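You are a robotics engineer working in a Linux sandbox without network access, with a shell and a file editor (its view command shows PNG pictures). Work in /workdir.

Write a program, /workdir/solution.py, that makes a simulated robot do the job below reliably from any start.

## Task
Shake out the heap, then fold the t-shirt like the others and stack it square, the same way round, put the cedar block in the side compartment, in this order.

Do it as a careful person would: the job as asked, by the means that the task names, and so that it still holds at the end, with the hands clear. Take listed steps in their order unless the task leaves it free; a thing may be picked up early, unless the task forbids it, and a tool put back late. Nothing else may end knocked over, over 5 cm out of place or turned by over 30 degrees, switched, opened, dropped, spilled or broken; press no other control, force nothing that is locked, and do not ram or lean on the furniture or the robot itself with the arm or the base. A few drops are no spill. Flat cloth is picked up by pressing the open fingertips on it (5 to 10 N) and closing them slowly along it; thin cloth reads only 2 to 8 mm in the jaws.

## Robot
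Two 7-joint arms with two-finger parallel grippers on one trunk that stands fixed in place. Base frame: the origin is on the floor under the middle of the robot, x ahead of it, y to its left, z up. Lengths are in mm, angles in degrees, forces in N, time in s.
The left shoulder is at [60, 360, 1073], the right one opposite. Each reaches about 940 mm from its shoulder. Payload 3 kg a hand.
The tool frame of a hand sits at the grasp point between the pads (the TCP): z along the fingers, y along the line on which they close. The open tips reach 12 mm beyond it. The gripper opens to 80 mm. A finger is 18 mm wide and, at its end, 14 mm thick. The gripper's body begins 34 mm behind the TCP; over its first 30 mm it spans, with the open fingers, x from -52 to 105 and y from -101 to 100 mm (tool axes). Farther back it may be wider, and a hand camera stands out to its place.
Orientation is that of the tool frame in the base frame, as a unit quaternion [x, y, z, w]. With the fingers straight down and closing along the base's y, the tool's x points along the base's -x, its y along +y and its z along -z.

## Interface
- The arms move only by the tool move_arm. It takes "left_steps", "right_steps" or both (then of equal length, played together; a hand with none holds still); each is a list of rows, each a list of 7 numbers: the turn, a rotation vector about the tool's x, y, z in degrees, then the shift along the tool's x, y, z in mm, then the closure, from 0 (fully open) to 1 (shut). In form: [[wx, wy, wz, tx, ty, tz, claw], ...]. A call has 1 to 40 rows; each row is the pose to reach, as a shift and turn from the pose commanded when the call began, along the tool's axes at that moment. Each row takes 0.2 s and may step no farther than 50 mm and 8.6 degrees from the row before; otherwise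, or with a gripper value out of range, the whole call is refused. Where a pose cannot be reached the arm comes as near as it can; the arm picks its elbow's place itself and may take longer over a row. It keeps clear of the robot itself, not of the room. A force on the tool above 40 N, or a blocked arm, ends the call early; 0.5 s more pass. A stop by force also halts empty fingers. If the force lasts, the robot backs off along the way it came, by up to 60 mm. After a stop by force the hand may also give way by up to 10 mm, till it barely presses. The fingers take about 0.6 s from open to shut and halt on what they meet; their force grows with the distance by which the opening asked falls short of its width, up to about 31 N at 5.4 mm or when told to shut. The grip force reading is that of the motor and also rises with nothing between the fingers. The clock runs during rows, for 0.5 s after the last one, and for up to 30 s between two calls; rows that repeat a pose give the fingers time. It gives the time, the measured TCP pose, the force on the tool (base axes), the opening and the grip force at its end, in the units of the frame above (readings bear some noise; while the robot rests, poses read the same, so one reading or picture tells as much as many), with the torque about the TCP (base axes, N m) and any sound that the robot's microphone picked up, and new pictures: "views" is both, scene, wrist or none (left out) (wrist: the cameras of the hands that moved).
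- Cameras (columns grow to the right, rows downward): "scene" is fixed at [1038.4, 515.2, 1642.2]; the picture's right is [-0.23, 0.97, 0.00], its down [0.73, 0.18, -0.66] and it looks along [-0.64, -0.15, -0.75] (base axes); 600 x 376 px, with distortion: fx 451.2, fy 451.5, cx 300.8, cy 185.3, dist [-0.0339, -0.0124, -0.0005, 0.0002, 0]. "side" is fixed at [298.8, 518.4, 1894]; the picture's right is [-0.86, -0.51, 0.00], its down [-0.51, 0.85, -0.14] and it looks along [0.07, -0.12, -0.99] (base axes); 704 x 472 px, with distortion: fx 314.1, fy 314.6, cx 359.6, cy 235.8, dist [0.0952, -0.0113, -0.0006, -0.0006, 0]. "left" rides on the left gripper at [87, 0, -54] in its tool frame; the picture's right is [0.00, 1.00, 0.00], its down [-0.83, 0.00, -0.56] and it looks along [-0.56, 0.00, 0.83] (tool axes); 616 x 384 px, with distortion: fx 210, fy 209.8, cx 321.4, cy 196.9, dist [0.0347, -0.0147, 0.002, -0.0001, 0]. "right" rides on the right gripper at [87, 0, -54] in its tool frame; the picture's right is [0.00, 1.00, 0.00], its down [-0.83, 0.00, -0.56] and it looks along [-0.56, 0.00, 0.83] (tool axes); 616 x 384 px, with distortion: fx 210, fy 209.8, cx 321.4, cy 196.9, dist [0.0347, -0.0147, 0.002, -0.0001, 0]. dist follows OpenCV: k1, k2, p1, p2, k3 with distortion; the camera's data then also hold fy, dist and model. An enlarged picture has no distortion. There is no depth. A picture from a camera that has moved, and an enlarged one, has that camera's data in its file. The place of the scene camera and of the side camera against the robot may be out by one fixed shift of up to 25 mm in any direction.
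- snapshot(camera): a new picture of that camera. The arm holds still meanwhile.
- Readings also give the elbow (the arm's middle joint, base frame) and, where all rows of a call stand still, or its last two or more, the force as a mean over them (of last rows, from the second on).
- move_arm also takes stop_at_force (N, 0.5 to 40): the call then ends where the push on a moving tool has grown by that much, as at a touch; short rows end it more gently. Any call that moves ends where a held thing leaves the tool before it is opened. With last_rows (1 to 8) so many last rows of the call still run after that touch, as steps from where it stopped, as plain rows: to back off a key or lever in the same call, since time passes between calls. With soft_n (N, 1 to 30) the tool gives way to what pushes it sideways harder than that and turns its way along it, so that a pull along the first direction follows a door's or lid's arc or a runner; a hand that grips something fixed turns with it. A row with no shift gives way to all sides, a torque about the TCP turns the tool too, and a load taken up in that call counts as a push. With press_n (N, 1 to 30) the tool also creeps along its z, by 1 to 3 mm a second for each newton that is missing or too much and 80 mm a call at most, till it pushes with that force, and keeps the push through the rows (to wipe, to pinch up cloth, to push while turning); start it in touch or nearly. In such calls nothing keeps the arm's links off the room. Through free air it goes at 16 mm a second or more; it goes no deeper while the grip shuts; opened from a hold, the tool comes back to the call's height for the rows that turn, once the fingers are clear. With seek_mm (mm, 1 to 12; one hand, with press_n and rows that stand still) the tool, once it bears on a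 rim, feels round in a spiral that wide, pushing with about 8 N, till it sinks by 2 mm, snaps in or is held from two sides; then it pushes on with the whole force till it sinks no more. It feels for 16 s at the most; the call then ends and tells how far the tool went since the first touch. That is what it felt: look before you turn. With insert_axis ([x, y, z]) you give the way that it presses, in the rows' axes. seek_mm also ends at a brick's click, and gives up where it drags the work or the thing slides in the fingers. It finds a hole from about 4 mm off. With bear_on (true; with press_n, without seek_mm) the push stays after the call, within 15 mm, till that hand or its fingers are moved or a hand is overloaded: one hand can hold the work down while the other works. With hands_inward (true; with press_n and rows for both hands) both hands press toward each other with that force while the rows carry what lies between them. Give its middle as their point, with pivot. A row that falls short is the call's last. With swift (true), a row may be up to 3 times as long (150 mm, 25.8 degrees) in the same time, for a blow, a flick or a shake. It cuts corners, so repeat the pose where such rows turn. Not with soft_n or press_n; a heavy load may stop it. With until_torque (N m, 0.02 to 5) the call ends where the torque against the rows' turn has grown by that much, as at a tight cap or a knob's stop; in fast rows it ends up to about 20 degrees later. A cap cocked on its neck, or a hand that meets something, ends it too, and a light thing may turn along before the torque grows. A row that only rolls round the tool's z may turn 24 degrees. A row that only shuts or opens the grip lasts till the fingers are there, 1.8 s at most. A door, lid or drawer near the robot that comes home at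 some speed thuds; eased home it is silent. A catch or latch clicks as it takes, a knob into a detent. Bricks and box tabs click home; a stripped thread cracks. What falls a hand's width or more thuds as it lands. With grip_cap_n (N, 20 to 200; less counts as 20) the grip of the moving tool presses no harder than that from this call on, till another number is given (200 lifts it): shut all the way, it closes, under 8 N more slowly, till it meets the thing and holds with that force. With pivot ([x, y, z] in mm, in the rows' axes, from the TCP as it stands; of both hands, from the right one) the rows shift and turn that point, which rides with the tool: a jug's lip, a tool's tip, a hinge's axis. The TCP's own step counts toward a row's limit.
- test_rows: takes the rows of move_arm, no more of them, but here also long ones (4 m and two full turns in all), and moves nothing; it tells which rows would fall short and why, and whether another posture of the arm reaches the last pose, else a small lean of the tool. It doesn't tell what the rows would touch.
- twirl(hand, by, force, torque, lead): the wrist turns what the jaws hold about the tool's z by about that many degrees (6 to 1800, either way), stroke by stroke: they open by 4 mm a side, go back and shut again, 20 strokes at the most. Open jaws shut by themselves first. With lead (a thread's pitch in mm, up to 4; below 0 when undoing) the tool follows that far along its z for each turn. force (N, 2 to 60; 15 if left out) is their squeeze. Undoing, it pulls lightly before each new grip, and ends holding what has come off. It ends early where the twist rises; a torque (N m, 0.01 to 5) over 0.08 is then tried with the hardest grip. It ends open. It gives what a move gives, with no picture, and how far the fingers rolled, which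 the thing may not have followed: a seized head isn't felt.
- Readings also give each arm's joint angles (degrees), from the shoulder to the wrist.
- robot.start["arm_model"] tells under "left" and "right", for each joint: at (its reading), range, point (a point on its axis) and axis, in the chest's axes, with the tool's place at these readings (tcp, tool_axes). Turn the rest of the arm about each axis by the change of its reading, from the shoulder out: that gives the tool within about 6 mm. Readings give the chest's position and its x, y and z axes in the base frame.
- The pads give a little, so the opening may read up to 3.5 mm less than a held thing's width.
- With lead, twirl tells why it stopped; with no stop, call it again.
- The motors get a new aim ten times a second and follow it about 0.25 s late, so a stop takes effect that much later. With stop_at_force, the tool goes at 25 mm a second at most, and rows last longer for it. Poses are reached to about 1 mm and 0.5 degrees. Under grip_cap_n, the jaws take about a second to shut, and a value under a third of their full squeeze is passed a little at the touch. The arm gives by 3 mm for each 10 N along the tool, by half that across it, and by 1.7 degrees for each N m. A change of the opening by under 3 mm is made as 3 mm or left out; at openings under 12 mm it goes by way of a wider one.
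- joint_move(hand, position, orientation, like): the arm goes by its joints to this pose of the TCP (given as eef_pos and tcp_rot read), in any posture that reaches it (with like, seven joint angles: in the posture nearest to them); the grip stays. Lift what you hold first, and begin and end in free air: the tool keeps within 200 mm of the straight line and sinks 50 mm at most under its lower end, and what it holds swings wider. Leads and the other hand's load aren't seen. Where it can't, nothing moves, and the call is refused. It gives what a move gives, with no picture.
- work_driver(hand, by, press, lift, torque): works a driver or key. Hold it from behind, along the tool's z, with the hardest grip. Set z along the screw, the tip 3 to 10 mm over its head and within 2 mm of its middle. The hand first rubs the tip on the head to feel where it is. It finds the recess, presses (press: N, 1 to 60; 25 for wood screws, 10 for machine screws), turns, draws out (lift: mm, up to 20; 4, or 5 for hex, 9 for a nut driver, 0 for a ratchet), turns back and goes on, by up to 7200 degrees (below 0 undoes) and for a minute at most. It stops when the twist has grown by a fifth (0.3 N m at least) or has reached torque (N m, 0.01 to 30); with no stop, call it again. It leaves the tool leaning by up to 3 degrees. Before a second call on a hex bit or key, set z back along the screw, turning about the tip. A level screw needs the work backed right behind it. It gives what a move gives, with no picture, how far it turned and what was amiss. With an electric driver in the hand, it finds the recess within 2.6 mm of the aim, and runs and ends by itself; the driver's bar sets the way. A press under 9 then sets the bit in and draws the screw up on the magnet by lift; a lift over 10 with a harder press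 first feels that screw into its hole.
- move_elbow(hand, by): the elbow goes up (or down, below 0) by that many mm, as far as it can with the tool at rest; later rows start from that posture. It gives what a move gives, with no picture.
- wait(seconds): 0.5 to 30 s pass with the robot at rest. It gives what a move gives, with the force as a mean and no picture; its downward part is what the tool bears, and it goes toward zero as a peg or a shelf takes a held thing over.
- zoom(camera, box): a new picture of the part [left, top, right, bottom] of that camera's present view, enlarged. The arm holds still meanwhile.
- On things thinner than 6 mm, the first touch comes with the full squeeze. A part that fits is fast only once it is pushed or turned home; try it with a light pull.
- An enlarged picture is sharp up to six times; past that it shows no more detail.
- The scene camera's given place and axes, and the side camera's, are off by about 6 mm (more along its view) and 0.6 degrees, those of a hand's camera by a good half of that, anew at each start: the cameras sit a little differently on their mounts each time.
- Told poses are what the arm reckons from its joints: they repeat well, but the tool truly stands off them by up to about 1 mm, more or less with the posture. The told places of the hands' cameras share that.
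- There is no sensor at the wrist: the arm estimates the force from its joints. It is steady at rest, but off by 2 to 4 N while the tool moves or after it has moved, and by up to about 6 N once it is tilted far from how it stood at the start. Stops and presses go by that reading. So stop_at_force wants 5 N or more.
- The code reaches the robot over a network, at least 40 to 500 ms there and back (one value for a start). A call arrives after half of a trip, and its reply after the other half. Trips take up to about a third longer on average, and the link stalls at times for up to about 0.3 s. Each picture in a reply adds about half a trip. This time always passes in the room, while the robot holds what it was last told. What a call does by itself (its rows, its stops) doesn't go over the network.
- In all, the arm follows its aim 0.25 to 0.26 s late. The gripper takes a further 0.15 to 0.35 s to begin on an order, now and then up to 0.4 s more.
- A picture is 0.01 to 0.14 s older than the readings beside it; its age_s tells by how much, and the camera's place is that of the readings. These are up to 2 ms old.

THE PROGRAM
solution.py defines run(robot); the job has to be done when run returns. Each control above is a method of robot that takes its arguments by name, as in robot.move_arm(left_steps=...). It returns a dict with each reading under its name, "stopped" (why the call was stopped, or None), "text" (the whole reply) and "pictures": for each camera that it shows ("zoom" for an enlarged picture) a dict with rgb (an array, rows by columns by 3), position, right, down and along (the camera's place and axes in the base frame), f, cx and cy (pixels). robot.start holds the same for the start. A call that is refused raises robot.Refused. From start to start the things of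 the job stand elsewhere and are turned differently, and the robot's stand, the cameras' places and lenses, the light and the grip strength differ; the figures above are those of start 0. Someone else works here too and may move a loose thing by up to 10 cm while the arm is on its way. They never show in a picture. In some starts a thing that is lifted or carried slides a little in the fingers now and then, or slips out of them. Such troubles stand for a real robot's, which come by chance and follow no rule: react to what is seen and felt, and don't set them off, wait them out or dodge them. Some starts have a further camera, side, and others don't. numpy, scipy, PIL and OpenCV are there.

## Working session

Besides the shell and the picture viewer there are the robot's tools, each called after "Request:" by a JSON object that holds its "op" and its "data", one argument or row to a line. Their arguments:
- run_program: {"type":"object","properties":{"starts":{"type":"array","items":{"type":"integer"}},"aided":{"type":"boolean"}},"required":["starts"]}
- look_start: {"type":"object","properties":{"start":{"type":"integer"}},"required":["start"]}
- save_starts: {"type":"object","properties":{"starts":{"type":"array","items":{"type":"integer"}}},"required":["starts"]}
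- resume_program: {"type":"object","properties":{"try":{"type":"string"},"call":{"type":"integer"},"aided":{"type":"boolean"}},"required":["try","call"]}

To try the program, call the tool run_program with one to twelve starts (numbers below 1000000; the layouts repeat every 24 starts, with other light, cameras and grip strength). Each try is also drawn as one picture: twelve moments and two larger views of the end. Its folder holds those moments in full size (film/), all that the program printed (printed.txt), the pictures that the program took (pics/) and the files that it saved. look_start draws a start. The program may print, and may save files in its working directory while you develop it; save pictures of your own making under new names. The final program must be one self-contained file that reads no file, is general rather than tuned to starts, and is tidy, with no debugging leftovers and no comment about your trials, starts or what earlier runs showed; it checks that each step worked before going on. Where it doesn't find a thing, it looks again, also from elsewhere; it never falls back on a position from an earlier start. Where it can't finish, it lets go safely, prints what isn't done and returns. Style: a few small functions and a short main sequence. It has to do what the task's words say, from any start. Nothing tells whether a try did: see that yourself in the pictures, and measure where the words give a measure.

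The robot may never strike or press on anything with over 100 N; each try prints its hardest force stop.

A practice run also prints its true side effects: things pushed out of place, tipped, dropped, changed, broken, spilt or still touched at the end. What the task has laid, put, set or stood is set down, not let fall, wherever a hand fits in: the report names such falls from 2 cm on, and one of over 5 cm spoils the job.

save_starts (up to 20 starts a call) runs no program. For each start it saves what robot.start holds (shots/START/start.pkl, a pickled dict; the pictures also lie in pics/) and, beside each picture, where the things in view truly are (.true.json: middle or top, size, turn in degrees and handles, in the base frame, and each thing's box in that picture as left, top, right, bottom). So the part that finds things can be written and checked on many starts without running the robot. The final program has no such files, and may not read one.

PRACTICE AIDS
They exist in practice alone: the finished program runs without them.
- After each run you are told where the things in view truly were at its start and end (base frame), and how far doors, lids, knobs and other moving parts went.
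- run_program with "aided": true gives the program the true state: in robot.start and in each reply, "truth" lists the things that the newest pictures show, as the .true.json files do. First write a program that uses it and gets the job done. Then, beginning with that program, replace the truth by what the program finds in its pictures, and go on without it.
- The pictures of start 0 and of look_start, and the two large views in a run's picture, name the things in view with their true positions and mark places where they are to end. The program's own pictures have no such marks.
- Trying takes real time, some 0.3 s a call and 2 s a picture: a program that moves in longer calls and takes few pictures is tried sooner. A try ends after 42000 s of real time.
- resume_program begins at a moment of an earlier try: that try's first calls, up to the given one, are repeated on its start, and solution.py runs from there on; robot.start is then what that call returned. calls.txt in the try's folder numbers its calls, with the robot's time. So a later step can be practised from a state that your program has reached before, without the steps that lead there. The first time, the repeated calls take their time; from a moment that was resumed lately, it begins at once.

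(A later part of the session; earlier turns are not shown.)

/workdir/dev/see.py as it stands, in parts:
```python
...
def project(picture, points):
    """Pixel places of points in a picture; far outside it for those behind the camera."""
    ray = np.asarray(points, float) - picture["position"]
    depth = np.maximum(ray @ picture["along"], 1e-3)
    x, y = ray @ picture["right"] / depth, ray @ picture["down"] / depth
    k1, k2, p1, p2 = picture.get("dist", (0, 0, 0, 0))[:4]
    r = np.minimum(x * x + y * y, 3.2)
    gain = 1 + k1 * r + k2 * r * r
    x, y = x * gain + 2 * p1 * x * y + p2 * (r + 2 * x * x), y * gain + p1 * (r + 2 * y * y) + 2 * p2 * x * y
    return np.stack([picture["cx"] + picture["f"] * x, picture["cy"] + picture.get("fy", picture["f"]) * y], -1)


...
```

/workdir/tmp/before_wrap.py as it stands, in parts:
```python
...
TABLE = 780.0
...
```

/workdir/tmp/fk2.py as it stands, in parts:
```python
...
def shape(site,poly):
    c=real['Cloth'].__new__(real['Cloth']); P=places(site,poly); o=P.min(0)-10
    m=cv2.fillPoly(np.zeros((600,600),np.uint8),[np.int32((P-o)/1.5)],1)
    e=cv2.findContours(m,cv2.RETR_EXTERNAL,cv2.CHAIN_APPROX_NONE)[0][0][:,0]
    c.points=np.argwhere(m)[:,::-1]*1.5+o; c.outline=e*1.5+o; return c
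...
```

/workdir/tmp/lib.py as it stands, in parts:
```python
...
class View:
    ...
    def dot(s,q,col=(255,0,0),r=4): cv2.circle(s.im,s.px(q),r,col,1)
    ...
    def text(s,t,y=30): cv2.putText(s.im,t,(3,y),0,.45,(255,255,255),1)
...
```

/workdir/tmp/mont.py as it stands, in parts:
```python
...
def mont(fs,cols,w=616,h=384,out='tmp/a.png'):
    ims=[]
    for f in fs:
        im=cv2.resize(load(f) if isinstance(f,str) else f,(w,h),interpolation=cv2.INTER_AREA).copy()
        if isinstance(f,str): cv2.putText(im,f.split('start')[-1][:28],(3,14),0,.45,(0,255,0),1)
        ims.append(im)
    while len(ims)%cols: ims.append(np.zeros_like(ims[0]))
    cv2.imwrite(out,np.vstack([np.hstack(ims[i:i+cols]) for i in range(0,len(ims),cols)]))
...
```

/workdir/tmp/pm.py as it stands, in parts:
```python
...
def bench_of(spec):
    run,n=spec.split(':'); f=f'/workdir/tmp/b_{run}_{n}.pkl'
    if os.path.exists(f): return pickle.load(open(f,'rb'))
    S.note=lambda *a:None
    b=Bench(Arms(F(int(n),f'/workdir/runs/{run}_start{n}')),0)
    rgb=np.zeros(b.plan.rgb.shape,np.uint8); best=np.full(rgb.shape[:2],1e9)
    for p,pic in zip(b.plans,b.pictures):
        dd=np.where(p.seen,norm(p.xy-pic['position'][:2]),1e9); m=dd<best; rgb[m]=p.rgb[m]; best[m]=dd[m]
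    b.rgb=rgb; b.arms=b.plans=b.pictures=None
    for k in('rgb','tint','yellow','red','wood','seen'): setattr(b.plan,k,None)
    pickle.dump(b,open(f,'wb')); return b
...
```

Request:
{"op": "run_program", "data": {
  "starts": [240,241,242,243,244,245,246,247,248,249,250,251]
}}

```text
start 240: the program ran to its end; ended at 356 s after 149 calls; force stops 1, the hardest at 60 N; side effects: none; picture: runs/026_start240/film.png
truly, at the start (base frame, mm): yellow t-shirt middle [767.0, 113.0, 806.0], its own corners (two of the hem, then the upper outer ends) [[751.0, 103.0, 781.0], [817.0, 93.0, 781.0], [859.0, 88.0, 785.0], [668.0, 107.0, 781.0]], the middle of its top edge [857.0, 41.0, 781.0], 24% lying open; cedar block middle [512.0, 281.0, 791.0], turned -50.0 degrees; side compartment top [172.0, 808.0, 785.0], turned -39.0 degrees
truly, at the end (base frame, mm): yellow t-shirt middle [60.0, 886.0, 842.0], its own corners (two of the hem, then the upper outer ends) [[114.0, 953.0, 838.0], [146.0, 891.0, 828.0], [86.0, 903.0, 835.0], [151.0, 929.0, 833.0]], the middle of its top edge [131.0, 959.0, 837.0], 26% lying open; cedar block middle [139.0, 756.0, 796.0], turned -39.0 degrees; side compartment top [171.0, 809.0, 785.0], turned -39.0 degrees; folded t-shirt middle [58.0, 893.0, 816.0], turned -38.0 degrees; folded t-shirt middle [56.0, 901.0, 795.0], turned -40.0 degrees; linen tray middle [83.0, 879.0, 791.0], turned -39.0 degrees
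truly, parts that move: sorting table right drawer slides from 0 (shut) to 288 (open) mm: 0 at the start, 0 to 0 on the way, 0 at the end; viewer switch turns from 0 (shut) to 60 (open) degrees: 0 at the start, 0 to 0 on the way, 0 at the end; viewer contact arm turns from 0 (shut) to 100 (open) degrees: 100 at the start, 100 to 100 on the way, 100 at the end; shavings drawer slides from 0 (shut) to 45 (open) mm: 0 at the start, 0 to 0 on the way, 0 at the end; number wheel turns from 0 (shut) to 270 (open) degrees: 0 at the start, 0 to 0 on the way, 0 at the end; sorting table middle drawer slides from 0 (shut) to 288 (open) mm: 0 at the start, 0 to 0 on the way, 0 at the end; hole punch lever turns from 0 (shut) to 40 (open) degrees: -0 at the start, -0 to -0 on the way, -0 at the end

start 241: the program ran to its end; ended at 361 s after 142 calls; force stops 0; side effects: none; picture: runs/026_start241/film.png
truly, at the start (base frame, mm): yellow t-shirt middle [552.0, -377.0, 806.0], its own corners (two of the hem, then the upper outer ends) [[535.0, -369.0, 781.0], [564.0, -429.0, 781.0], [584.0, -467.0, 785.0], [492.0, -299.0, 781.0]], the middle of its top edge [544.0, -492.0, 781.0], 24% lying open; cedar block middle [477.0, -95.0, 791.0], turned -85.0 degrees; side compartment top [649.0, 459.0, 785.0], turned -78.0 degrees; checked napkin middle [585.0, -168.0, 803.0], its own corners [[675.0, -199.0, 807.0], [604.0, -238.0, 796.0], [573.0, -245.0, 794.0], [514.0, -127.0, 780.0]], 25% lying open; battery middle [740.0, -40.0, 805.0], turned -48.0 degrees; rechargeable battery middle [800.0, -40.0, 805.0], turned -71.0 degrees; battery middle [740.0, -85.0, 805.0], turned 161.0 degrees; photo slide middle [700.0, -390.0, 781.0], turned -91.0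 degrees; photo slide middle [700.0, -455.0, 781.0], turned -84.0 degrees; rechargeable battery middle [800.0, -85.0, 805.0], turned -180.0 degrees; coin saucer middle [770.0, -260.0, 789.0], turned 90.0 degrees
truly, at the end (base frame, mm): yellow t-shirt middle [608.0, 601.0, 845.0], its own corners (two of the hem, then the upper outer ends) [[681.0, 651.0, 855.0], [703.0, 582.0, 839.0], [651.0, 632.0, 841.0], [648.0, 576.0, 853.0]], the middle of its top edge [701.0, 624.0, 833.0], 24% lying open; cedar block middle [593.0, 440.0, 796.0], turned -78.0 degrees; side compartment top [649.0, 461.0, 785.0], turned -78.0 degrees; folded t-shirt middle [614.0, 599.0, 816.0], turned -77.0 degrees; folded t-shirt middle [618.0, 606.0, 795.0], turned -79.0 degrees; linen tray middle [625.0, 571.0, 791.0], turned -78.0 degrees; viewer contact arm middle [894.0, -495.0, 903.0], turned to 100.0 degrees (shut 0.0, open 100.0); photo slide middle [700.0, -390.0, 781.0], turned -91.0 degrees; viewer switch middle [800.0, -512.0, 816.0], turned to 0.0 degrees (shut 0.0, open 60.0); photo slide middle [700.0, -455.0, 781.0], turned -84.0 degrees; slide viewer middle [843.0, -463.0, 827.0], turned -79.0 degrees; photo slide middle [700.0, -520.0, 781.0], turned -90.0 degrees; coin saucer middle [770.0, -260.0, 789.0], turned 90.0 degrees; repeat switch middle [946.0, 775.0, 842.0], slid to 0.0 (shut 0.0, open 30.0)
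truly, parts that move: viewer contact arm turns from 0 (shut) to 100 (open) degrees: 100 at the start, 100 to 100 on the way, 100 at the end; viewer switch turns from 0 (shut) to 60 (open) degrees: 0 at the start, 0 to 0 on the way, 0 at the end; repeat switch slides from 0 (shut) to 30 (open) mm: 0 at the start, 0 to 0 on the way, 0 at the end; number wheel turns from 0 (shut) to 270 (open) degrees: 0 at the start, 0 to 0 on the way, 0 at the end; desk stapler lever turns from 0 (shut) to 36 (open) degrees: -0 at the start, -0 to -0 on the way, -0 at the end; staple hatch turns from 0 (shut) to 100 (open) degrees: -0 at the start, -0 to -0 on the way, -0 at the end

start 242: the program ran to its end; ended at 376 s after 139 calls; force stops 0; side effects: none; picture: runs/026_start242/film.png
truly, at the start (base frame, mm): yellow t-shirt middle [734.0, -437.0, 806.0], its own corners (two of the hem, then the upper outer ends) [[717.0, -429.0, 781.0], [747.0, -489.0, 781.0], [766.0, -527.0, 785.0], [673.0, -359.0, 781.0]], the middle of its top edge [727.0, -552.0, 781.0], 24% lying open; cedar block middle [667.0, -99.0, 791.0], turned -70.0 degrees; side compartment top [799.0, 508.0, 785.0], turned -97.0 degrees; checked napkin middle [785.0, -167.0, 803.0], its own corners [[875.0, -199.0, 807.0], [805.0, -238.0, 796.0], [773.0, -245.0, 794.0], [714.0, -127.0, 780.0]], 25% lying open
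truly, at the end (base frame, mm): yellow t-shirt middle [804.0, 665.0, 845.0], its own corners (two of the hem, then the upper outer ends) [[910.0, 725.0, 829.0], [894.0, 618.0, 840.0], [854.0, 666.0, 843.0], [859.0, 620.0, 855.0]], the middle of its top edge [898.0, 655.0, 842.0], 23% lying open; cedar block middle [744.0, 515.0, 796.0], turned 85.0 degrees; side compartment top [799.0, 512.0, 785.0], turned -96.0 degrees; folded t-shirt middle [809.0, 655.0, 816.0], turned -95.0 degrees; folded t-shirt middle [815.0, 660.0, 795.0], turned -98.0 degrees; linen tray middle [811.0, 624.0, 791.0], turned -96.0 degrees
truly, parts that move: viewer switch turns from 0 (shut) to 60 (open) degrees: 0 at the start, 0 to 0 on the way, 0 at the end; viewer contact arm turns from 0 (shut) to 100 (open) degrees: 100 at the start, 100 to 100 on the way, 100 at the end; shavings drawer slides from 0 (shut) to 45 (open) mm: 0 at the start, 0 to 0 on the way, 0 at the end; sharpener crank turns from 0 (shut) to 360 (open) degrees: 0 at the start, 0 to 0 on the way, 0 at the end; number wheel turns from 0 (shut) to 270 (open) degrees: 0 at the start, 0 to 0 on the way, 0 at the end; desk stapler lever turns from 0 (shut) to 36 (open) degrees: -0 at the start, -0 to -0 on the way, -0 at the end

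start 243: the program ran to its end; ended at 414 s after 145 calls; force stops 0; side effects: none; picture: runs/026_start243/film.png
truly, at the start (base frame, mm): yellow t-shirt middle [762.0, 104.0, 806.0], its own corners (two of the hem, then the upper outer ends) [[745.0, 96.0, 781.0], [809.0, 78.0, 781.0], [849.0, 66.0, 785.0], [664.0, 112.0, 781.0]], the middle of its top edge [841.0, 20.0, 781.0], 24% lying open; cedar block middle [480.0, 340.0, 791.0], turned -51.0 degrees; side compartment top [187.0, 825.0, 785.0], turned -40.0 degrees; battery middle [622.0, 566.0, 805.0], turned -3.0 degrees; battery middle [654.0, 534.0, 805.0], turned -154.0 degrees; sorting table middle drawer middle [432.0, 574.0, 683.0], slid to 0.0 (shut 0.0, open 288.0); rechargeable battery middle [665.0, 608.0, 805.0], turned -26.0 degrees; checked napkin middle [603.0, 366.0, 803.0], its own corners [[689.0, 407.0, 807.0], [666.0, 330.0, 796.0], [649.0, 302.0, 794.0], [524.0, 344.0, 780.0]], 25% lying open; rechargeable battery middle [697.0, 576.0, 805.0], turned -135.0 degrees; battery middle [728.0, 544.0, 805.0], turned -112.0 degrees
truly, at the end (base frame, mm): yellow t-shirt middle [75.0, 915.0, 842.0], its own corners (two of the hem, then the upper outer ends) [[111.0, 1025.0, 828.0], [153.0, 934.0, 828.0], [138.0, 880.0, 833.0], [147.0, 946.0, 847.0]], the middle of its top edge [138.0, 989.0, 845.0], 26% lying open; cedar block middle [156.0, 784.0, 796.0], turned -40.0 degrees; side compartment top [191.0, 832.0, 785.0], turned -40.0 degrees; folded t-shirt middle [78.0, 918.0, 816.0], turned -38.0 degrees; folded t-shirt middle [77.0, 927.0, 795.0], turned -41.0 degrees; linen tray middle [104.0, 904.0, 791.0], turned -40.0 degrees
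truly, parts that move: sorting table middle drawer slides from 0 (shut) to 288 (open) mm: 0 at the start, 0 to 0 on the way, 0 at the end; repeat switch slides from 0 (shut) to 30 (open) mm: 0 at the start, 0 to 0 on the way, 0 at the end; sorting table right drawer slides from 0 (shut) to 288 (open) mm: 0 at the start, 0 to 0 on the way, 0 at the end; viewer switch turns from 0 (shut) to 60 (open) degrees: 0 at the start, 0 to 0 on the way, 0 at the end; viewer contact arm turns from 0 (shut) to 100 (open) degrees: 100 at the start, 100 to 100 on the way, 100 at the end; shavings drawer slides from 0 (shut) to 45 (open) mm: 0 at the start, 0 to 0 on the way, 0 at the end; desk stapler lever turns from 0 (shut) to 36 (open) degrees: -0 at the start, -0 to -0 on the way, -0 at the end; staple hatch turns from 0 (shut) to 100 (open) degrees: -0 at the start, -0 to -0 on the way, -0 at the end

start 244: the program ran to its end; ended at 1001 s after 401 calls; force stops 0; side effects: none; picture: runs/026_start244/film.png
truly, at the start (base frame, mm): yellow t-shirt middle [658.0, -478.0, 806.0], its own corners (two of the hem, then the upper outer ends) [[640.0, -472.0, 781.0], [677.0, -528.0, 781.0], [701.0, -563.0, 785.0], [589.0, -408.0, 781.0]], the middle of its top edge [664.0, -593.0, 781.0], 24% lying open; cedar block middle [607.0, -148.0, 791.0], turned -85.0 degrees; side compartment top [812.0, 462.0, 785.0], turned -76.0 degrees; checked napkin middle [735.0, -217.0, 803.0], its own corners [[825.0, -249.0, 807.0], [755.0, -288.0, 796.0], [723.0, -295.0, 794.0], [664.0, -177.0, 780.0]], 25% lying open; photo slide middle [850.0, -440.0, 781.0], turned -91.0 degrees; photo slide middle [850.0, -505.0, 781.0], turned -84.0 degrees; sorting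 table right drawer middle [761.0, -456.0, 683.0], slid to 0.0 (shut 0.0, open 288.0)
truly, at the end (base frame, mm): yellow t-shirt middle [637.0, 260.0, 799.0], its own corners (two of the hem, then the upper outer ends) [[573.0, 2.0, 782.0], [686.0, 218.0, 782.0], [742.0, 336.0, 784.0], [623.0, 289.0, 781.0]], the middle of its top edge [744.0, 327.0, 794.0], 28% lying open; cedar block middle [761.0, 450.0, 796.0], turned -74.0 degrees; side compartment top [813.0, 468.0, 785.0], turned -75.0 degrees; folded t-shirt middle [771.0, 605.0, 816.0], turned -73.0 degrees; folded t-shirt middle [774.0, 612.0, 795.0], turned -76.0 degrees; linen tray middle [783.0, 577.0, 791.0], turned -75.0 degrees; checked napkin middle [737.0, -204.0, 798.0], its own corners [[837.0, -242.0, 810.0], [767.0, -280.0, 794.0], [714.0, -294.0, 795.0], [666.0, -166.0, 780.0]], 31% lying open; photo slide middle [850.0, -440.0, 781.0], turned -91.0 degrees; photo slide middle [850.0, -505.0, 781.0], turned -84.0 degrees
truly, parts that move: sorting table right drawer slides from 0 (shut) to 288 (open) mm: 0 at the start, 0 to 0 on the way, 0 at the end; viewer switch turns from 0 (shut) to 60 (open) degrees: 0 at the start, 0 to 0 on the way, 0 at the end; shavings drawer slides from 0 (shut) to 45 (open) mm: 0 at the start, 0 to 0 on the way, 0 at the end; sharpener crank turns from 0 (shut) to 360 (open) degrees: 0 at the start, 0 to 0 on the way, 0 at the end; viewer contact arm turns from 0 (shut) to 100 (open) degrees: 100 at the start, 100 to 100 on the way, 100 at the end; number wheel turns from 0 (shut) to 270 (open) degrees: 0 at the start, 0 to 0 on the way, 0 at the end; desk stapler lever turns from 0 (shut) to 36 (open) degrees: -0 at the start, -0 to -0 on the way, -0 at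 the end; repeat switch slides from 0 (shut) to 30 (open) mm: 0 at the start, 0 to 0 on the way, 0 at the end
Beginning the shirt again: the folded shirt does not sit square on the pile.
Beginning the shirt again: the hands did not get opposite corners.
Beginning the shirt again: the hands did not get opposite corners.
Beginning the shirt again: the shirt slipped from the fingers.
Beginning the shirt again: the hands did not get opposite corners.
Beginning the shirt again: the hands did not get opposite corners.
The t-shirt is not folded and stacked neatly: the shirt does not lie flat.

start 245: the program ran to its end; ended at 362 s after 142 calls; force stops 0; side effects: none; picture: runs/026_start245/film.png
truly, at the start (base frame, mm): yellow t-shirt middle [692.0, -383.0, 806.0], its own corners (two of the hem, then the upper outer ends) [[675.0, -374.0, 781.0], [702.0, -435.0, 781.0], [719.0, -474.0, 785.0], [636.0, -302.0, 781.0]], the middle of its top edge [678.0, -497.0, 781.0], 24% lying open; cedar block middle [615.0, -51.0, 791.0], turned -93.0 degrees; side compartment top [801.0, 523.0, 785.0], turned -79.0 degrees; checked napkin middle [735.0, -117.0, 803.0], its own corners [[825.0, -149.0, 808.0], [754.0, -188.0, 796.0], [723.0, -195.0, 795.0], [665.0, -76.0, 780.0]], 25% lying open
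truly, at the end (base frame, mm): yellow t-shirt middle [760.0, 665.0, 845.0], its own corners (two of the hem, then the upper outer ends) [[836.0, 738.0, 837.0], [832.0, 635.0, 831.0], [800.0, 692.0, 829.0], [838.0, 638.0, 850.0]], the middle of its top edge [871.0, 666.0, 829.0], 25% lying open; cedar block middle [742.0, 512.0, 796.0], turned -80.0 degrees; side compartment top [799.0, 527.0, 785.0], turned -79.0 degrees; folded t-shirt middle [766.0, 666.0, 816.0], turned -78.0 degrees; folded t-shirt middle [770.0, 673.0, 795.0], turned -80.0 degrees; linen tray middle [777.0, 638.0, 791.0], turned -79.0 degrees; photo slide middle [850.0, -405.0, 781.0], turned -84.0 degrees; photo slide middle [850.0, -340.0, 781.0], turned -91.0 degrees; photo slide middle [850.0, -470.0, 781.0], turned -90.0 degrees
truly, parts that move: viewer switch turns from 0 (shut) to 60 (open) degrees: 0 at the start, 0 to 0 on the way, 0 at the end; viewer contact arm turns from 0 (shut) to 100 (open) degrees: 100 at the start, 100 to 100 on the way, 100 at the end; shavings drawer slides from 0 (shut) to 45 (open) mm: 0 at the start, 0 to 0 on the way, 0 at the end; number wheel turns from 0 (shut) to 270 (open) degrees: 0 at the start, 0 to 0 on the way, 0 at the end; desk stapler lever turns from 0 (shut) to 36 (open) degrees: -0 at the start, -0 to -0 on the way, -0 at the end; repeat switch slides from 0 (shut) to 30 (open) mm: 0 at the start, 0 to 0 on the way, 0 at the end

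start 246: the program ran to its end; ended at 833 s after 330 calls; force stops 1, the hardest at 40 N; side effects: none; picture: runs/026_start246/film.png
truly, at the start (base frame, mm): yellow t-shirt middle [511.0, -361.0, 806.0], its own corners (two of the hem, then the upper outer ends) [[493.0, -356.0, 781.0], [532.0, -410.0, 781.0], [557.0, -444.0, 785.0], [439.0, -294.0, 781.0]], the middle of its top edge [522.0, -475.0, 781.0], 24% lying open; cedar block middle [476.0, -55.0, 791.0], turned -90.0 degrees; side compartment top [608.0, 539.0, 785.0], turned -97.0 degrees; photo slide middle [700.0, -340.0, 781.0], turned -91.0 degrees; checked napkin middle [585.0, -118.0, 803.0], its own corners [[675.0, -149.0, 807.0], [604.0, -188.0, 796.0], [573.0, -195.0, 794.0], [514.0, -77.0, 780.0]], 25% lying open; photo slide middle [700.0, -405.0, 781.0], turned -84.0 degrees; coin saucer middle [770.0, -210.0, 789.0], turned 90.0 degrees; photo slide middle [700.0, -470.0, 781.0], turned -90.0 degrees; viewer switch middle [800.0, -462.0, 816.0], turned to 0.0 degrees (shut 0.0, open 60.0); slide viewer middle [843.0, -413.0, 827.0], turned -79.0 degrees; viewer contact arm middle [894.0, -445.0, 903.0], turned to 100.0 degrees (shut 0.0, open 100.0); battery middle [740.0, 10.0, 805.0], turned -48.0 degrees; battery middle [800.0, -80.0, 805.0], turned -157.0 degrees; battery middle [740.0, -35.0, 805.0], turned 161.0 degrees; blunt pencil middle [725.0, -550.0, 783.0], turned -90.0 degrees; rechargeable battery middle [800.0, 10.0, 805.0], turned -71.0 degrees
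truly, at the end (base frame, mm): yellow t-shirt middle [613.0, 683.0, 844.0], its own corners (two of the hem, then the upper outer ends) [[700.0, 712.0, 837.0], [700.0, 616.0, 831.0], [652.0, 676.0, 848.0], [665.0, 641.0, 856.0]], the middle of its top edge [697.0, 670.0, 832.0], 24% lying open; cedar block middle [547.0, 540.0, 796.0], turned -96.0 degrees; side compartment top [610.0, 540.0, 785.0], turned -96.0 degrees; folded t-shirt middle [620.0, 680.0, 816.0], turned -95.0 degrees; folded t-shirt middle [626.0, 687.0, 795.0], turned -98.0 degrees; viewer contact arm middle [894.0, -445.0, 903.0], turned to 100.0 degrees (shut 0.0, open 100.0); linen tray middle [621.0, 652.0, 791.0], turned -96.0 degrees; viewer switch middle [800.0, -462.0, 816.0], turned to 0.0 degrees (shut 0.0, open 60.0); photo slide middle [700.0, -405.0, 781.0], turned -84.0 degrees; slide viewer middle [843.0, -413.0, 827.0], turned -79.0 degrees; photo slide middle [700.0, -340.0, 781.0], turned -91.0 degrees; photo slide middle [700.0, -470.0, 781.0], turned -90.0 degrees; blunt pencil middle [725.0, -550.0, 783.0], turned -90.0 degrees; blunt pencil middle [725.0, -576.0, 783.0], turned -87.0 degrees; coin saucer middle [770.0, -210.0, 789.0], turned 90.0 degrees
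truly, parts that move: viewer switch turns from 0 (shut) to 60 (open) degrees: 0 at the start, 0 to 0 on the way, 0 at the end; viewer contact arm turns from 0 (shut) to 100 (open) degrees: 100 at the start, 100 to 100 on the way, 100 at the end; shavings drawer slides from 0 (shut) to 45 (open) mm: 0 at the start, 0 to 0 on the way, 0 at the end; sharpener crank turns from 0 (shut) to 360 (open) degrees: 0 at the start, 0 to 0 on the way, 0 at the end; desk stapler lever turns from 0 (shut) to 36 (open) degrees: -0 at the start, -0 to -0 on the way, -0 at the end; staple hatch turns from 0 (shut) to 100 (open) degrees: -0 at the start, -0 to -0 on the way, -0 at the end; number wheel turns from 0 (shut) to 270 (open) degrees: 0 at the start, 0 to 0 on the way, 0 at the end; embosser lever turns from 0 (shut) to 35 (open) degrees: -0 at the start, -0 to -0 on the way, -0 at the end
Beginning the shirt again: the folded shirt does not sit square on the pile.
Beginning the shirt again: the shirt does not lie flat.

start 247: the program ran to its end; ended at 326 s after 142 calls; force stops 0; side effects: none; picture: runs/026_start247/film.png
truly, at the start (base frame, mm): yellow t-shirt middle [671.0, -458.0, 806.0], its own corners (two of the hem, then the upper outer ends) [[654.0, -450.0, 781.0], [684.0, -510.0, 781.0], [703.0, -548.0, 785.0], [611.0, -380.0, 781.0]], the middle of its top edge [663.0, -573.0, 781.0], 24% lying open; cedar block middle [653.0, -144.0, 791.0], turned -82.0 degrees; side compartment top [725.0, 421.0, 785.0], turned -106.0 degrees; checked napkin middle [735.0, -217.0, 803.0], its own corners [[825.0, -249.0, 807.0], [755.0, -288.0, 796.0], [723.0, -295.0, 794.0], [664.0, -177.0, 780.0]], 25% lying open
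truly, at the end (base frame, mm): yellow t-shirt middle [749.0, 560.0, 844.0], its own corners (two of the hem, then the upper outer ends) [[853.0, 570.0, 831.0], [808.0, 505.0, 838.0], [792.0, 551.0, 837.0], [824.0, 537.0, 847.0]], the middle of its top edge [839.0, 521.0, 828.0], 25% lying open; cedar block middle [659.0, 436.0, 796.0], turned 73.0 degrees; side compartment top [720.0, 423.0, 785.0], turned -106.0 degrees; folded t-shirt middle [755.0, 561.0, 816.0], turned -105.0 degrees; folded t-shirt middle [762.0, 565.0, 795.0], turned -108.0 degrees; linen tray middle [752.0, 531.0, 791.0], turned -106.0 degrees; checked napkin middle [734.0, -218.0, 802.0], its own corners [[828.0, -249.0, 806.0], [748.0, -290.0, 791.0], [724.0, -293.0, 783.0], [664.0, -177.0, 780.0]], 25% lying open; photo slide middle [850.0, -440.0, 781.0], turned -91.0 degrees; photo slide middle [850.0, -505.0, 781.0], turned -84.0 degrees
truly, parts that move: viewer switch turns from 0 (shut) to 60 (open) degrees: 0 at the start, 0 to 0 on the way, 0 at the end; shavings drawer slides from 0 (shut) to 45 (open) mm: 0 at the start, 0 to 0 on the way, 0 at the end; sharpener crank turns from 0 (shut) to 360 (open) degrees: 0 at the start, 0 to 0 on the way, 0 at the end; viewer contact arm turns from 0 (shut) to 100 (open) degrees: 100 at the start, 100 to 100 on the way, 100 at the end; number wheel turns from 0 (shut) to 270 (open) degrees: 0 at the start, 0 to 0 on the way, 0 at the end; desk stapler lever turns from 0 (shut) to 36 (open) degrees: -0 at the start, -0 to -0 on the way, -0 at the end; staple hatch turns from 0 (shut) to 100 (open) degrees: -0 at the start, -0 to -0 on the way, -0 at the end

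start 248: the program ran to its end; ended at 901 s after 370 calls; force stops 0; side effects: none; picture: runs/026_start248/film.png
truly, at the start (base frame, mm): yellow t-shirt middle [555.0, -140.0, 806.0], its own corners (two of the hem, then the upper outer ends) [[538.0, -132.0, 781.0], [570.0, -191.0, 781.0], [590.0, -228.0, 785.0], [492.0, -64.0, 781.0]], the middle of its top edge [552.0, -255.0, 781.0], 24% lying open; cedar block middle [466.0, 190.0, 791.0], turned -98.0 degrees; side compartment top [625.0, 755.0, 785.0], turned -91.0 degrees; battery middle [740.0, 260.0, 805.0], turned -48.0 degrees; checked napkin middle [585.0, 132.0, 803.0], its own corners [[675.0, 101.0, 807.0], [604.0, 62.0, 796.0], [573.0, 55.0, 794.0], [514.0, 173.0, 780.0]], 25% lying open; battery middle [740.0, 215.0, 805.0], turned 161.0 degrees; rechargeable battery middle [800.0, 260.0, 805.0], turned -71.0 degrees; photo slide middle [700.0, -90.0, 781.0], turned -91.0 degrees; rechargeable battery middle [800.0, 215.0, 805.0], turned -180.0 degrees
truly, at the end (base frame, mm): yellow t-shirt middle [572.0, 491.0, 791.0], its own corners (two of the hem, then the upper outer ends) [[462.0, 311.0, 788.0], [628.0, 339.0, 782.0], [778.0, 510.0, 784.0], [466.0, 584.0, 781.0]], the middle of its top edge [663.0, 607.0, 792.0], 59% lying open; cedar block middle [562.0, 751.0, 796.0], turned -91.0 degrees; side compartment top [625.0, 755.0, 785.0], turned -91.0 degrees; folded t-shirt middle [622.0, 898.0, 816.0], turned -90.0 degrees; folded t-shirt middle [628.0, 904.0, 795.0], turned -92.0 degrees; linen tray middle [627.0, 868.0, 791.0], turned -91.0 degrees; sharpener crank middle [870.0, -456.0, 838.0], turned to 0.0 degrees (shut 0.0, open 360.0); blunt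 pencil middle [725.0, -352.0, 783.0], turned -84.0 degrees; viewer contact arm middle [894.0, -195.0, 903.0], turned to 100.0 degrees (shut 0.0, open 100.0); blunt pencil middle [725.0, -326.0, 783.0], turned -87.0 degrees; blunt pencil middle [725.0, -300.0, 783.0], turned -90.0 degrees; shavings drawer middle [863.0, -400.0, 799.0], slid to 0.0 (shut 0.0, open 45.0); viewer switch middle [800.0, -212.0, 816.0], turned to 0.0 degrees (shut 0.0, open 60.0); photo slide middle [700.0, -220.0, 781.0], turned -90.0 degrees
truly, parts that move: sharpener crank turns from 0 (shut) to 360 (open) degrees: 0 at the start, 0 to 0 on the way, 0 at the end; viewer contact arm turns from 0 (shut) to 100 (open) degrees: 100 at the start, 100 to 100 on the way, 100 at the end; shavings drawer slides from 0 (shut) to 45 (open) mm: 0 at the start, 0 to 0 on the way, 0 at the end; viewer switch turns from 0 (shut) to 60 (open) degrees: 0 at the start, 0 to 0 on the way, 0 at the end; desk stapler lever turns from 0 (shut) to 36 (open) degrees: -0 at the start, -0 to -0 on the way, -0 at the end
Beginning the shirt again: the shirt does not lie flat.
Beginning the shirt again: the shirt does not lie flat.
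Beginning the shirt again: the shirt does not lie flat.
Beginning the shirt again: the shirt does not lie flat.
Beginning the shirt again: the sides are not folded evenly.
The t-shirt is not folded and stacked neatly: the shirt does not lie flat.

start 249: the program ran to its end; ended at 300 s after 139 calls; force stops 0; side effects: none; picture: runs/026_start249/film.png
truly, at the start (base frame, mm): yellow t-shirt middle [678.0, -366.0, 806.0], its own corners (two of the hem, then the upper outer ends) [[662.0, -356.0, 781.0], [684.0, -419.0, 781.0], [699.0, -458.0, 785.0], [627.0, -281.0, 781.0]], the middle of its top edge [657.0, -479.0, 781.0], 24% lying open; cedar block middle [640.0, -46.0, 791.0], turned -100.0 degrees; side compartment top [757.0, 539.0, 785.0], turned -81.0 degrees; checked napkin middle [735.0, -117.0, 803.0], its own corners [[825.0, -149.0, 807.0], [755.0, -188.0, 796.0], [723.0, -195.0, 794.0], [664.0, -77.0, 780.0]], 25% lying open; photo slide middle [850.0, -340.0, 781.0], turned -91.0 degrees; battery middle [890.0, 10.0, 805.0], turned -48.0 degrees; sorting table middle drawer middle [761.0, 150.0, 683.0], slid to 0.0 (shut 0.0, open 288.0); sorting table right drawer middle [761.0, -356.0, 683.0], slid to 0.0 (shut 0.0, open 288.0)
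truly, at the end (base frame, mm): yellow t-shirt middle [723.0, 686.0, 846.0], its own corners (two of the hem, then the upper outer ends) [[811.0, 751.0, 835.0], [791.0, 636.0, 832.0], [755.0, 707.0, 831.0], [818.0, 696.0, 828.0]], the middle of its top edge [833.0, 681.0, 834.0], 26% lying open; cedar block middle [700.0, 534.0, 796.0], turned -82.0 degrees; side compartment top [759.0, 544.0, 785.0], turned -81.0 degrees; folded t-shirt middle [732.0, 685.0, 816.0], turned -80.0 degrees; folded t-shirt middle [737.0, 692.0, 795.0], turned -83.0 degrees; linen tray middle [742.0, 656.0, 791.0], turned -81.0 degrees; photo slide middle [850.0, -405.0, 781.0], turned -84.0 degrees; photo slide middle [850.0, -340.0, 781.0], turned -91.0 degrees; photo slide middle [850.0, -470.0, 781.0], turned -90.0 degrees
truly, parts that move: sorting table middle drawer slides from 0 (shut) to 288 (open) mm: 0 at the start, 0 to 0 on the way, 0 at the end; sorting table right drawer slides from 0 (shut) to 288 (open) mm: 0 at the start, 0 to 0 on the way, 0 at the end; viewer switch turns from 0 (shut) to 60 (open) degrees: 0 at the start, 0 to 0 on the way, 0 at the end; viewer contact arm turns from 0 (shut) to 100 (open) degrees: 100 at the start, 100 to 100 on the way, 100 at the end; shavings drawer slides from 0 (shut) to 45 (open) mm: 0 at the start, 0 to 0 on the way, 0 at the end; number wheel turns from 0 (shut) to 270 (open) degrees: 0 at the start, 0 to 0 on the way, 0 at the end; desk stapler lever turns from 0 (shut) to 36 (open) degrees: -0 at the start, -0 to -0 on the way, -0 at the end

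start 250: the program ran to its end; ended at 323 s after 140 calls; force stops 0; side effects: none; picture: runs/026_start250/film.png
truly, at the start (base frame, mm): yellow t-shirt middle [661.0, -453.0, 806.0], its own corners (two of the hem, then the upper outer ends) [[643.0, -446.0, 781.0], [677.0, -504.0, 781.0], [699.0, -540.0, 785.0], [595.0, -379.0, 781.0]], the middle of its top edge [662.0, -568.0, 781.0], 24% lying open; cedar block middle [637.0, -141.0, 791.0], turned -85.0 degrees; side compartment top [744.0, 441.0, 785.0], turned -99.0 degrees; checked napkin middle [735.0, -217.0, 803.0], its own corners [[825.0, -249.0, 807.0], [755.0, -288.0, 796.0], [723.0, -295.0, 794.0], [664.0, -177.0, 780.0]], 25% lying open
truly, at the end (base frame, mm): yellow t-shirt middle [754.0, 591.0, 844.0], its own corners (two of the hem, then the upper outer ends) [[849.0, 613.0, 840.0], [833.0, 568.0, 839.0], [802.0, 623.0, 847.0], [795.0, 527.0, 851.0]], the middle of its top edge [862.0, 574.0, 832.0], 24% lying open; cedar block middle [685.0, 453.0, 796.0], turned 81.0 degrees; side compartment top [745.0, 447.0, 785.0], turned -99.0 degrees; folded t-shirt middle [761.0, 589.0, 816.0], turned -97.0 degrees; folded t-shirt middle [767.0, 594.0, 795.0], turned -100.0 degrees; linen tray middle [762.0, 558.0, 791.0], turned -99.0 degrees; checked napkin middle [734.0, -219.0, 802.0], its own corners [[824.0, -254.0, 807.0], [746.0, -290.0, 785.0], [721.0, -295.0, 790.0], [664.0, -177.0, 780.0]], 25% lying open; photo slide middle [850.0, -440.0, 781.0], turned -91.0 degrees; photo slide middle [850.0, -505.0, 781.0], turned -84.0 degrees
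truly, parts that move: viewer switch turns from 0 (shut) to 60 (open) degrees: 0 at the start, 0 to 0 on the way, 0 at the end; shavings drawer slides from 0 (shut) to 45 (open) mm: 0 at the start, 0 to 0 on the way, 0 at the end; sharpener crank turns from 0 (shut) to 360 (open) degrees: 0 at the start, 0 to 0 on the way, 0 at the end; viewer contact arm turns from 0 (shut) to 100 (open) degrees: 100 at the start, 100 to 100 on the way, 100 at the end; number wheel turns from 0 (shut) to 270 (open) degrees: 0 at the start, 0 to 0 on the way, 0 at the end; desk stapler lever turns from 0 (shut) to 36 (open) degrees: -0 at the start, -0 to -0 on the way, -0 at the end

start 251: the program ran to its end; ended at 318 s after 141 calls; force stops 0; side effects: none; picture: runs/026_start251/film.png
truly, at the start (base frame, mm): yellow t-shirt middle [637.0, -725.0, 806.0], its own corners (two of the hem, then the upper outer ends) [[620.0, -716.0, 781.0], [647.0, -777.0, 781.0], [664.0, -816.0, 785.0], [581.0, -644.0, 781.0]], the middle of its top edge [623.0, -839.0, 781.0], 24% lying open; cedar block middle [565.0, -395.0, 791.0], turned -82.0 degrees; side compartment top [701.0, 216.0, 785.0], turned -84.0 degrees; checked napkin middle [685.0, -467.0, 803.0], its own corners [[775.0, -499.0, 807.0], [705.0, -538.0, 796.0], [673.0, -545.0, 794.0], [614.0, -427.0, 780.0]], 25% lying open
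truly, at the end (base frame, mm): yellow t-shirt middle [682.0, 374.0, 844.0], its own corners (two of the hem, then the upper outer ends) [[784.0, 430.0, 834.0], [779.0, 355.0, 844.0], [724.0, 392.0, 843.0], [720.0, 327.0, 845.0]], the middle of its top edge [784.0, 376.0, 848.0], 23% lying open; cedar block middle [647.0, 218.0, 796.0], turned -86.0 degrees; side compartment top [705.0, 224.0, 785.0], turned -85.0 degrees; folded t-shirt middle [688.0, 366.0, 816.0], turned -84.0 degrees; folded t-shirt middle [693.0, 372.0, 795.0], turned -87.0 degrees; linen tray middle [696.0, 336.0, 791.0], turned -85.0 degrees; checked napkin middle [685.0, -467.0, 803.0], its own corners [[775.0, -499.0, 807.0], [705.0, -538.0, 796.0], [673.0, -545.0, 794.0], [614.0, -427.0, 780.0]], 25% lying open; battery middle [840.0, -385.0, 805.0], turned 161.0 degrees; battery middle [840.0, -340.0, 805.0], turned -48.0 degrees; rechargeable battery middle [900.0, -385.0, 805.0], turned -180.0 degrees; battery middle [900.0, -430.0, 805.0], turned -157.0 degrees; rechargeable battery middle [900.0, -340.0, 805.0], turned -71.0 degrees
truly, parts that move: viewer switch turns from 0 (shut) to 60 (open) degrees: 0 at the start, 0 to 0 on the way, 0 at the end; viewer contact arm turns from 0 (shut) to 100 (open) degrees: 100 at the start, 100 to 100 on the way, 100 at the end; repeat switch slides from 0 (shut) to 30 (open) mm: 0 at the start, 0 to 0 on the way, 0 at the end; number wheel turns from 0 (shut) to 270 (open) degrees: 0 at the start, 0 to 0 on the way, 0 at the end; desk stapler lever turns from 0 (shut) to 36 (open) degrees: -0 at the start, -0 to -0 on the way, -0 at the end; adding machine plus key slides from 0 (shut) to 4 (open) mm: -0 at the start, -0 to -0 on the way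, -0 at the end; adding machine three key slides from 0 (shut) to 4 (open) mm: -0 at the start, -0 to -0 on the way, -0 at the end; adding machine minus key slides from 0 (shut) to 4 (open) mm: -0 at the start, -0 to -0 on the way, -0 at the end
```

```bash
cd /workdir; for s in 240 244 246 248; do echo $s; ls runs/026_start$s/pics | grep png | wc -l; stat -c '%y' runs/026_start$s/calls.txt; done; ls runs/026_start244/pics | grep png | tr '\n' ' '; echo; cat runs/026_start244/pics/015_zoom.json 2>/dev/null | head -c 600; grep -c zoom runs/026_start244/calls.txt; cat tmp/mont.py
```

```text
240
31
1970-01-01 00:00:00.000000000 +0000
244
49
1970-01-01 00:00:00.000000000 +0000
246
50
1970-01-01 00:00:00.000000000 +0000
248
49
1970-01-01 00:00:00.000000000 +0000
000_left.png 000_right.png 000_scene.png 000_side.png 001_left.png 002_right.png 006_left.png 007_right.png 010_left.png 011_right.png 014_left.png 015_right.png 016_zoom.png 019_zoom.png 035_zoom.png 049_zoom.png 065_zoom.png 087_zoom.png 088_zoom.png 109_zoom.png 112_zoom.png 115_zoom.png 125_zoom.png 143_zoom.png 145_zoom.png 155_zoom.png 157_zoom.png 171_zoom.png 182_zoom.png 203_zoom.png 225_zoom.png 235_zoom.png 259_zoom.png 269_zoom.png 283_zoom.png 298_zoom.png 299_zoom.png 323_zoom.png 347_zoom.png 356_zoom.png 374_zoom.png 395_zoom.png 405_zoom.png 419_zoom.png 435_zoom.png 437_zoom.png 440_zoom.png 442_zoom.png 451_zoom.png 
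37
import sys,cv2,numpy as np,pickle,glob
def load(f):
    if f.endswith('.pkl'): im=list(pickle.load(open(f,'rb'))['pictures'].values())[0]['rgb'][:,:,::-1]
    else: im=cv2.imread(f)
    return im
def mont(fs,cols,w=616,h=384,out='tmp/a.png'):
    ims=[]
    for f in fs:
        im=cv2.resize(load(f) if isinstance(f,str) else f,(w,h),interpolation=cv2.INTER_AREA).copy()
        if isinstance(f,str): cv2.putText(im,f.split('start')[-1][:28],(3,14),0,.45,(0,255,0),1)
        ims.append(im)
    while len(ims)%cols: ims.append(np.zeros_like(ims[0]))
    cv2.imwrite(out,np.vstack([np.hstack(ims[i:i+cols]) for i in range(0,len(ims),cols)]))
if __name__=='__main__':
    mont(sys.argv[3:],int(sys.argv[1]),int(sys.argv[2]),int(int(sys.argv[2])*384/616))
```

```bash
cd /workdir; cat > tmp/zv.py <<'E'
from lib import *
import json
def load(f):
    p=json.load(open(f.replace('.png','.json'))); p={k:(np.array(v) if isinstance(v,list) else v) for k,v in p.items()}
    p['rgb']=np.ascontiguousarray(cv2.imread(f)[:,:,::-1]); return p
def zooms(run,n):
    d=f'runs/{run}_start{n}'; fs=sorted(glob.glob(d+'/pics/*_zoom.png'))
    calls=[l.split() for l in open(d+'/calls.txt') if 'zoom' in l]
    return [(f,int(c[0]),float(c[1])) for f,c in zip(fs,calls)]
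def target(p,h=6):
    hh,w=p['rgb'].shape[:2]; r=p['along']+p['right']*(w/2-p['cx'])/p['f']+p['down']*(hh/2-p['cy'])/p.get('fy',p['f'])
    return p['position']+r*(TABLE+h-p['position'][2])/r[2]
if __name__=='__main__':
    run,n,cols,W=sys.argv[1],sys.argv[2],int(sys.argv[3]),int(sys.argv[4]); ims=[]
    Z=zooms(run,n); sel=eval(sys.argv[5]) if len(sys.argv)>5 else range(len(Z))
    for i in sel:
        f,c,t=Z[i]; p=load(f); cen=target(p); v=View(p,cen,330,W,f'{i} #{c} t{t:.0f}'); v.text(str(np.int32(cen[:2])))
        for x in range(0,1100,100):
            for y in range(-800,1200,100): v.dot(np.array([x,y]),(255,255,255),0)
        ims.append(cv2.resize(v.im,(W,W)))
    while len(ims)%cols: ims.append(ims[0]*0)
    cv2.imwrite('tmp/a.png',np.vstack([np.hstack(ims[i:i+cols]) for i in range(0,len(ims),cols)]))
E
cd tmp; python3 zv.py 026 248 7 280 "range(1,35)" 2>&1 | tail -3
```

```text
(no output)
```

View /workdir/tmp/a.png

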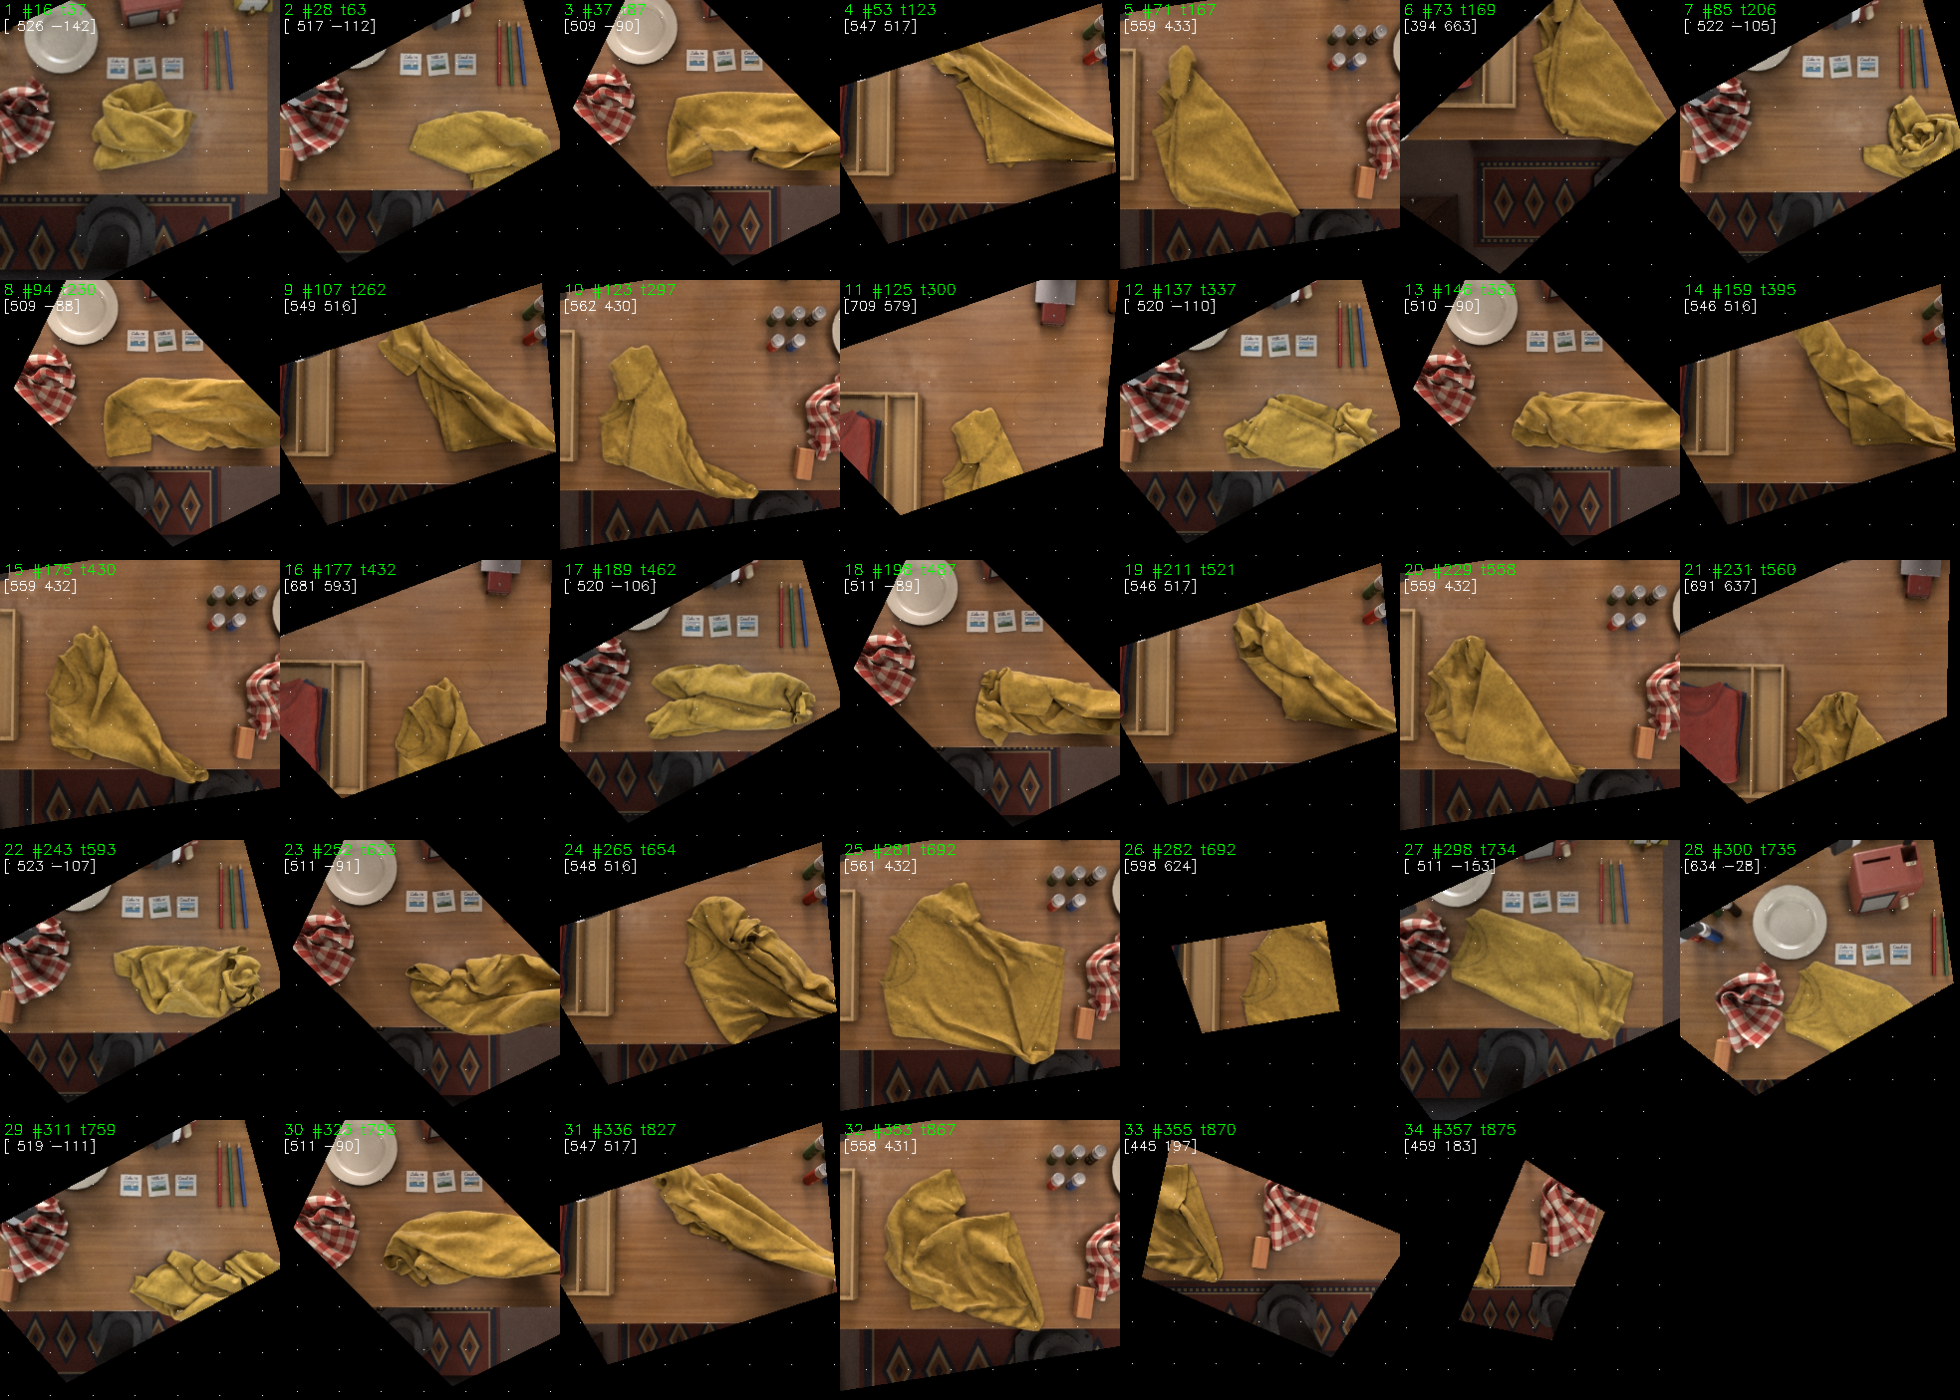

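```bash
cd /workdir; python3 - <<'E'
import sys; sys.path[:0]=['/workdir/tmp']
from zv import *
Z=zooms('026',248)
mont([Z[i][0] for i in (2,3,4,5,7,8,9,10,12,13,14,15)],4,500,312,'tmp/b.png')
E
cd tmp; python3 zv.py 026 244 7 280 "range(1,35)" 2>&1 | tail -3
```

```text
(no output)
```

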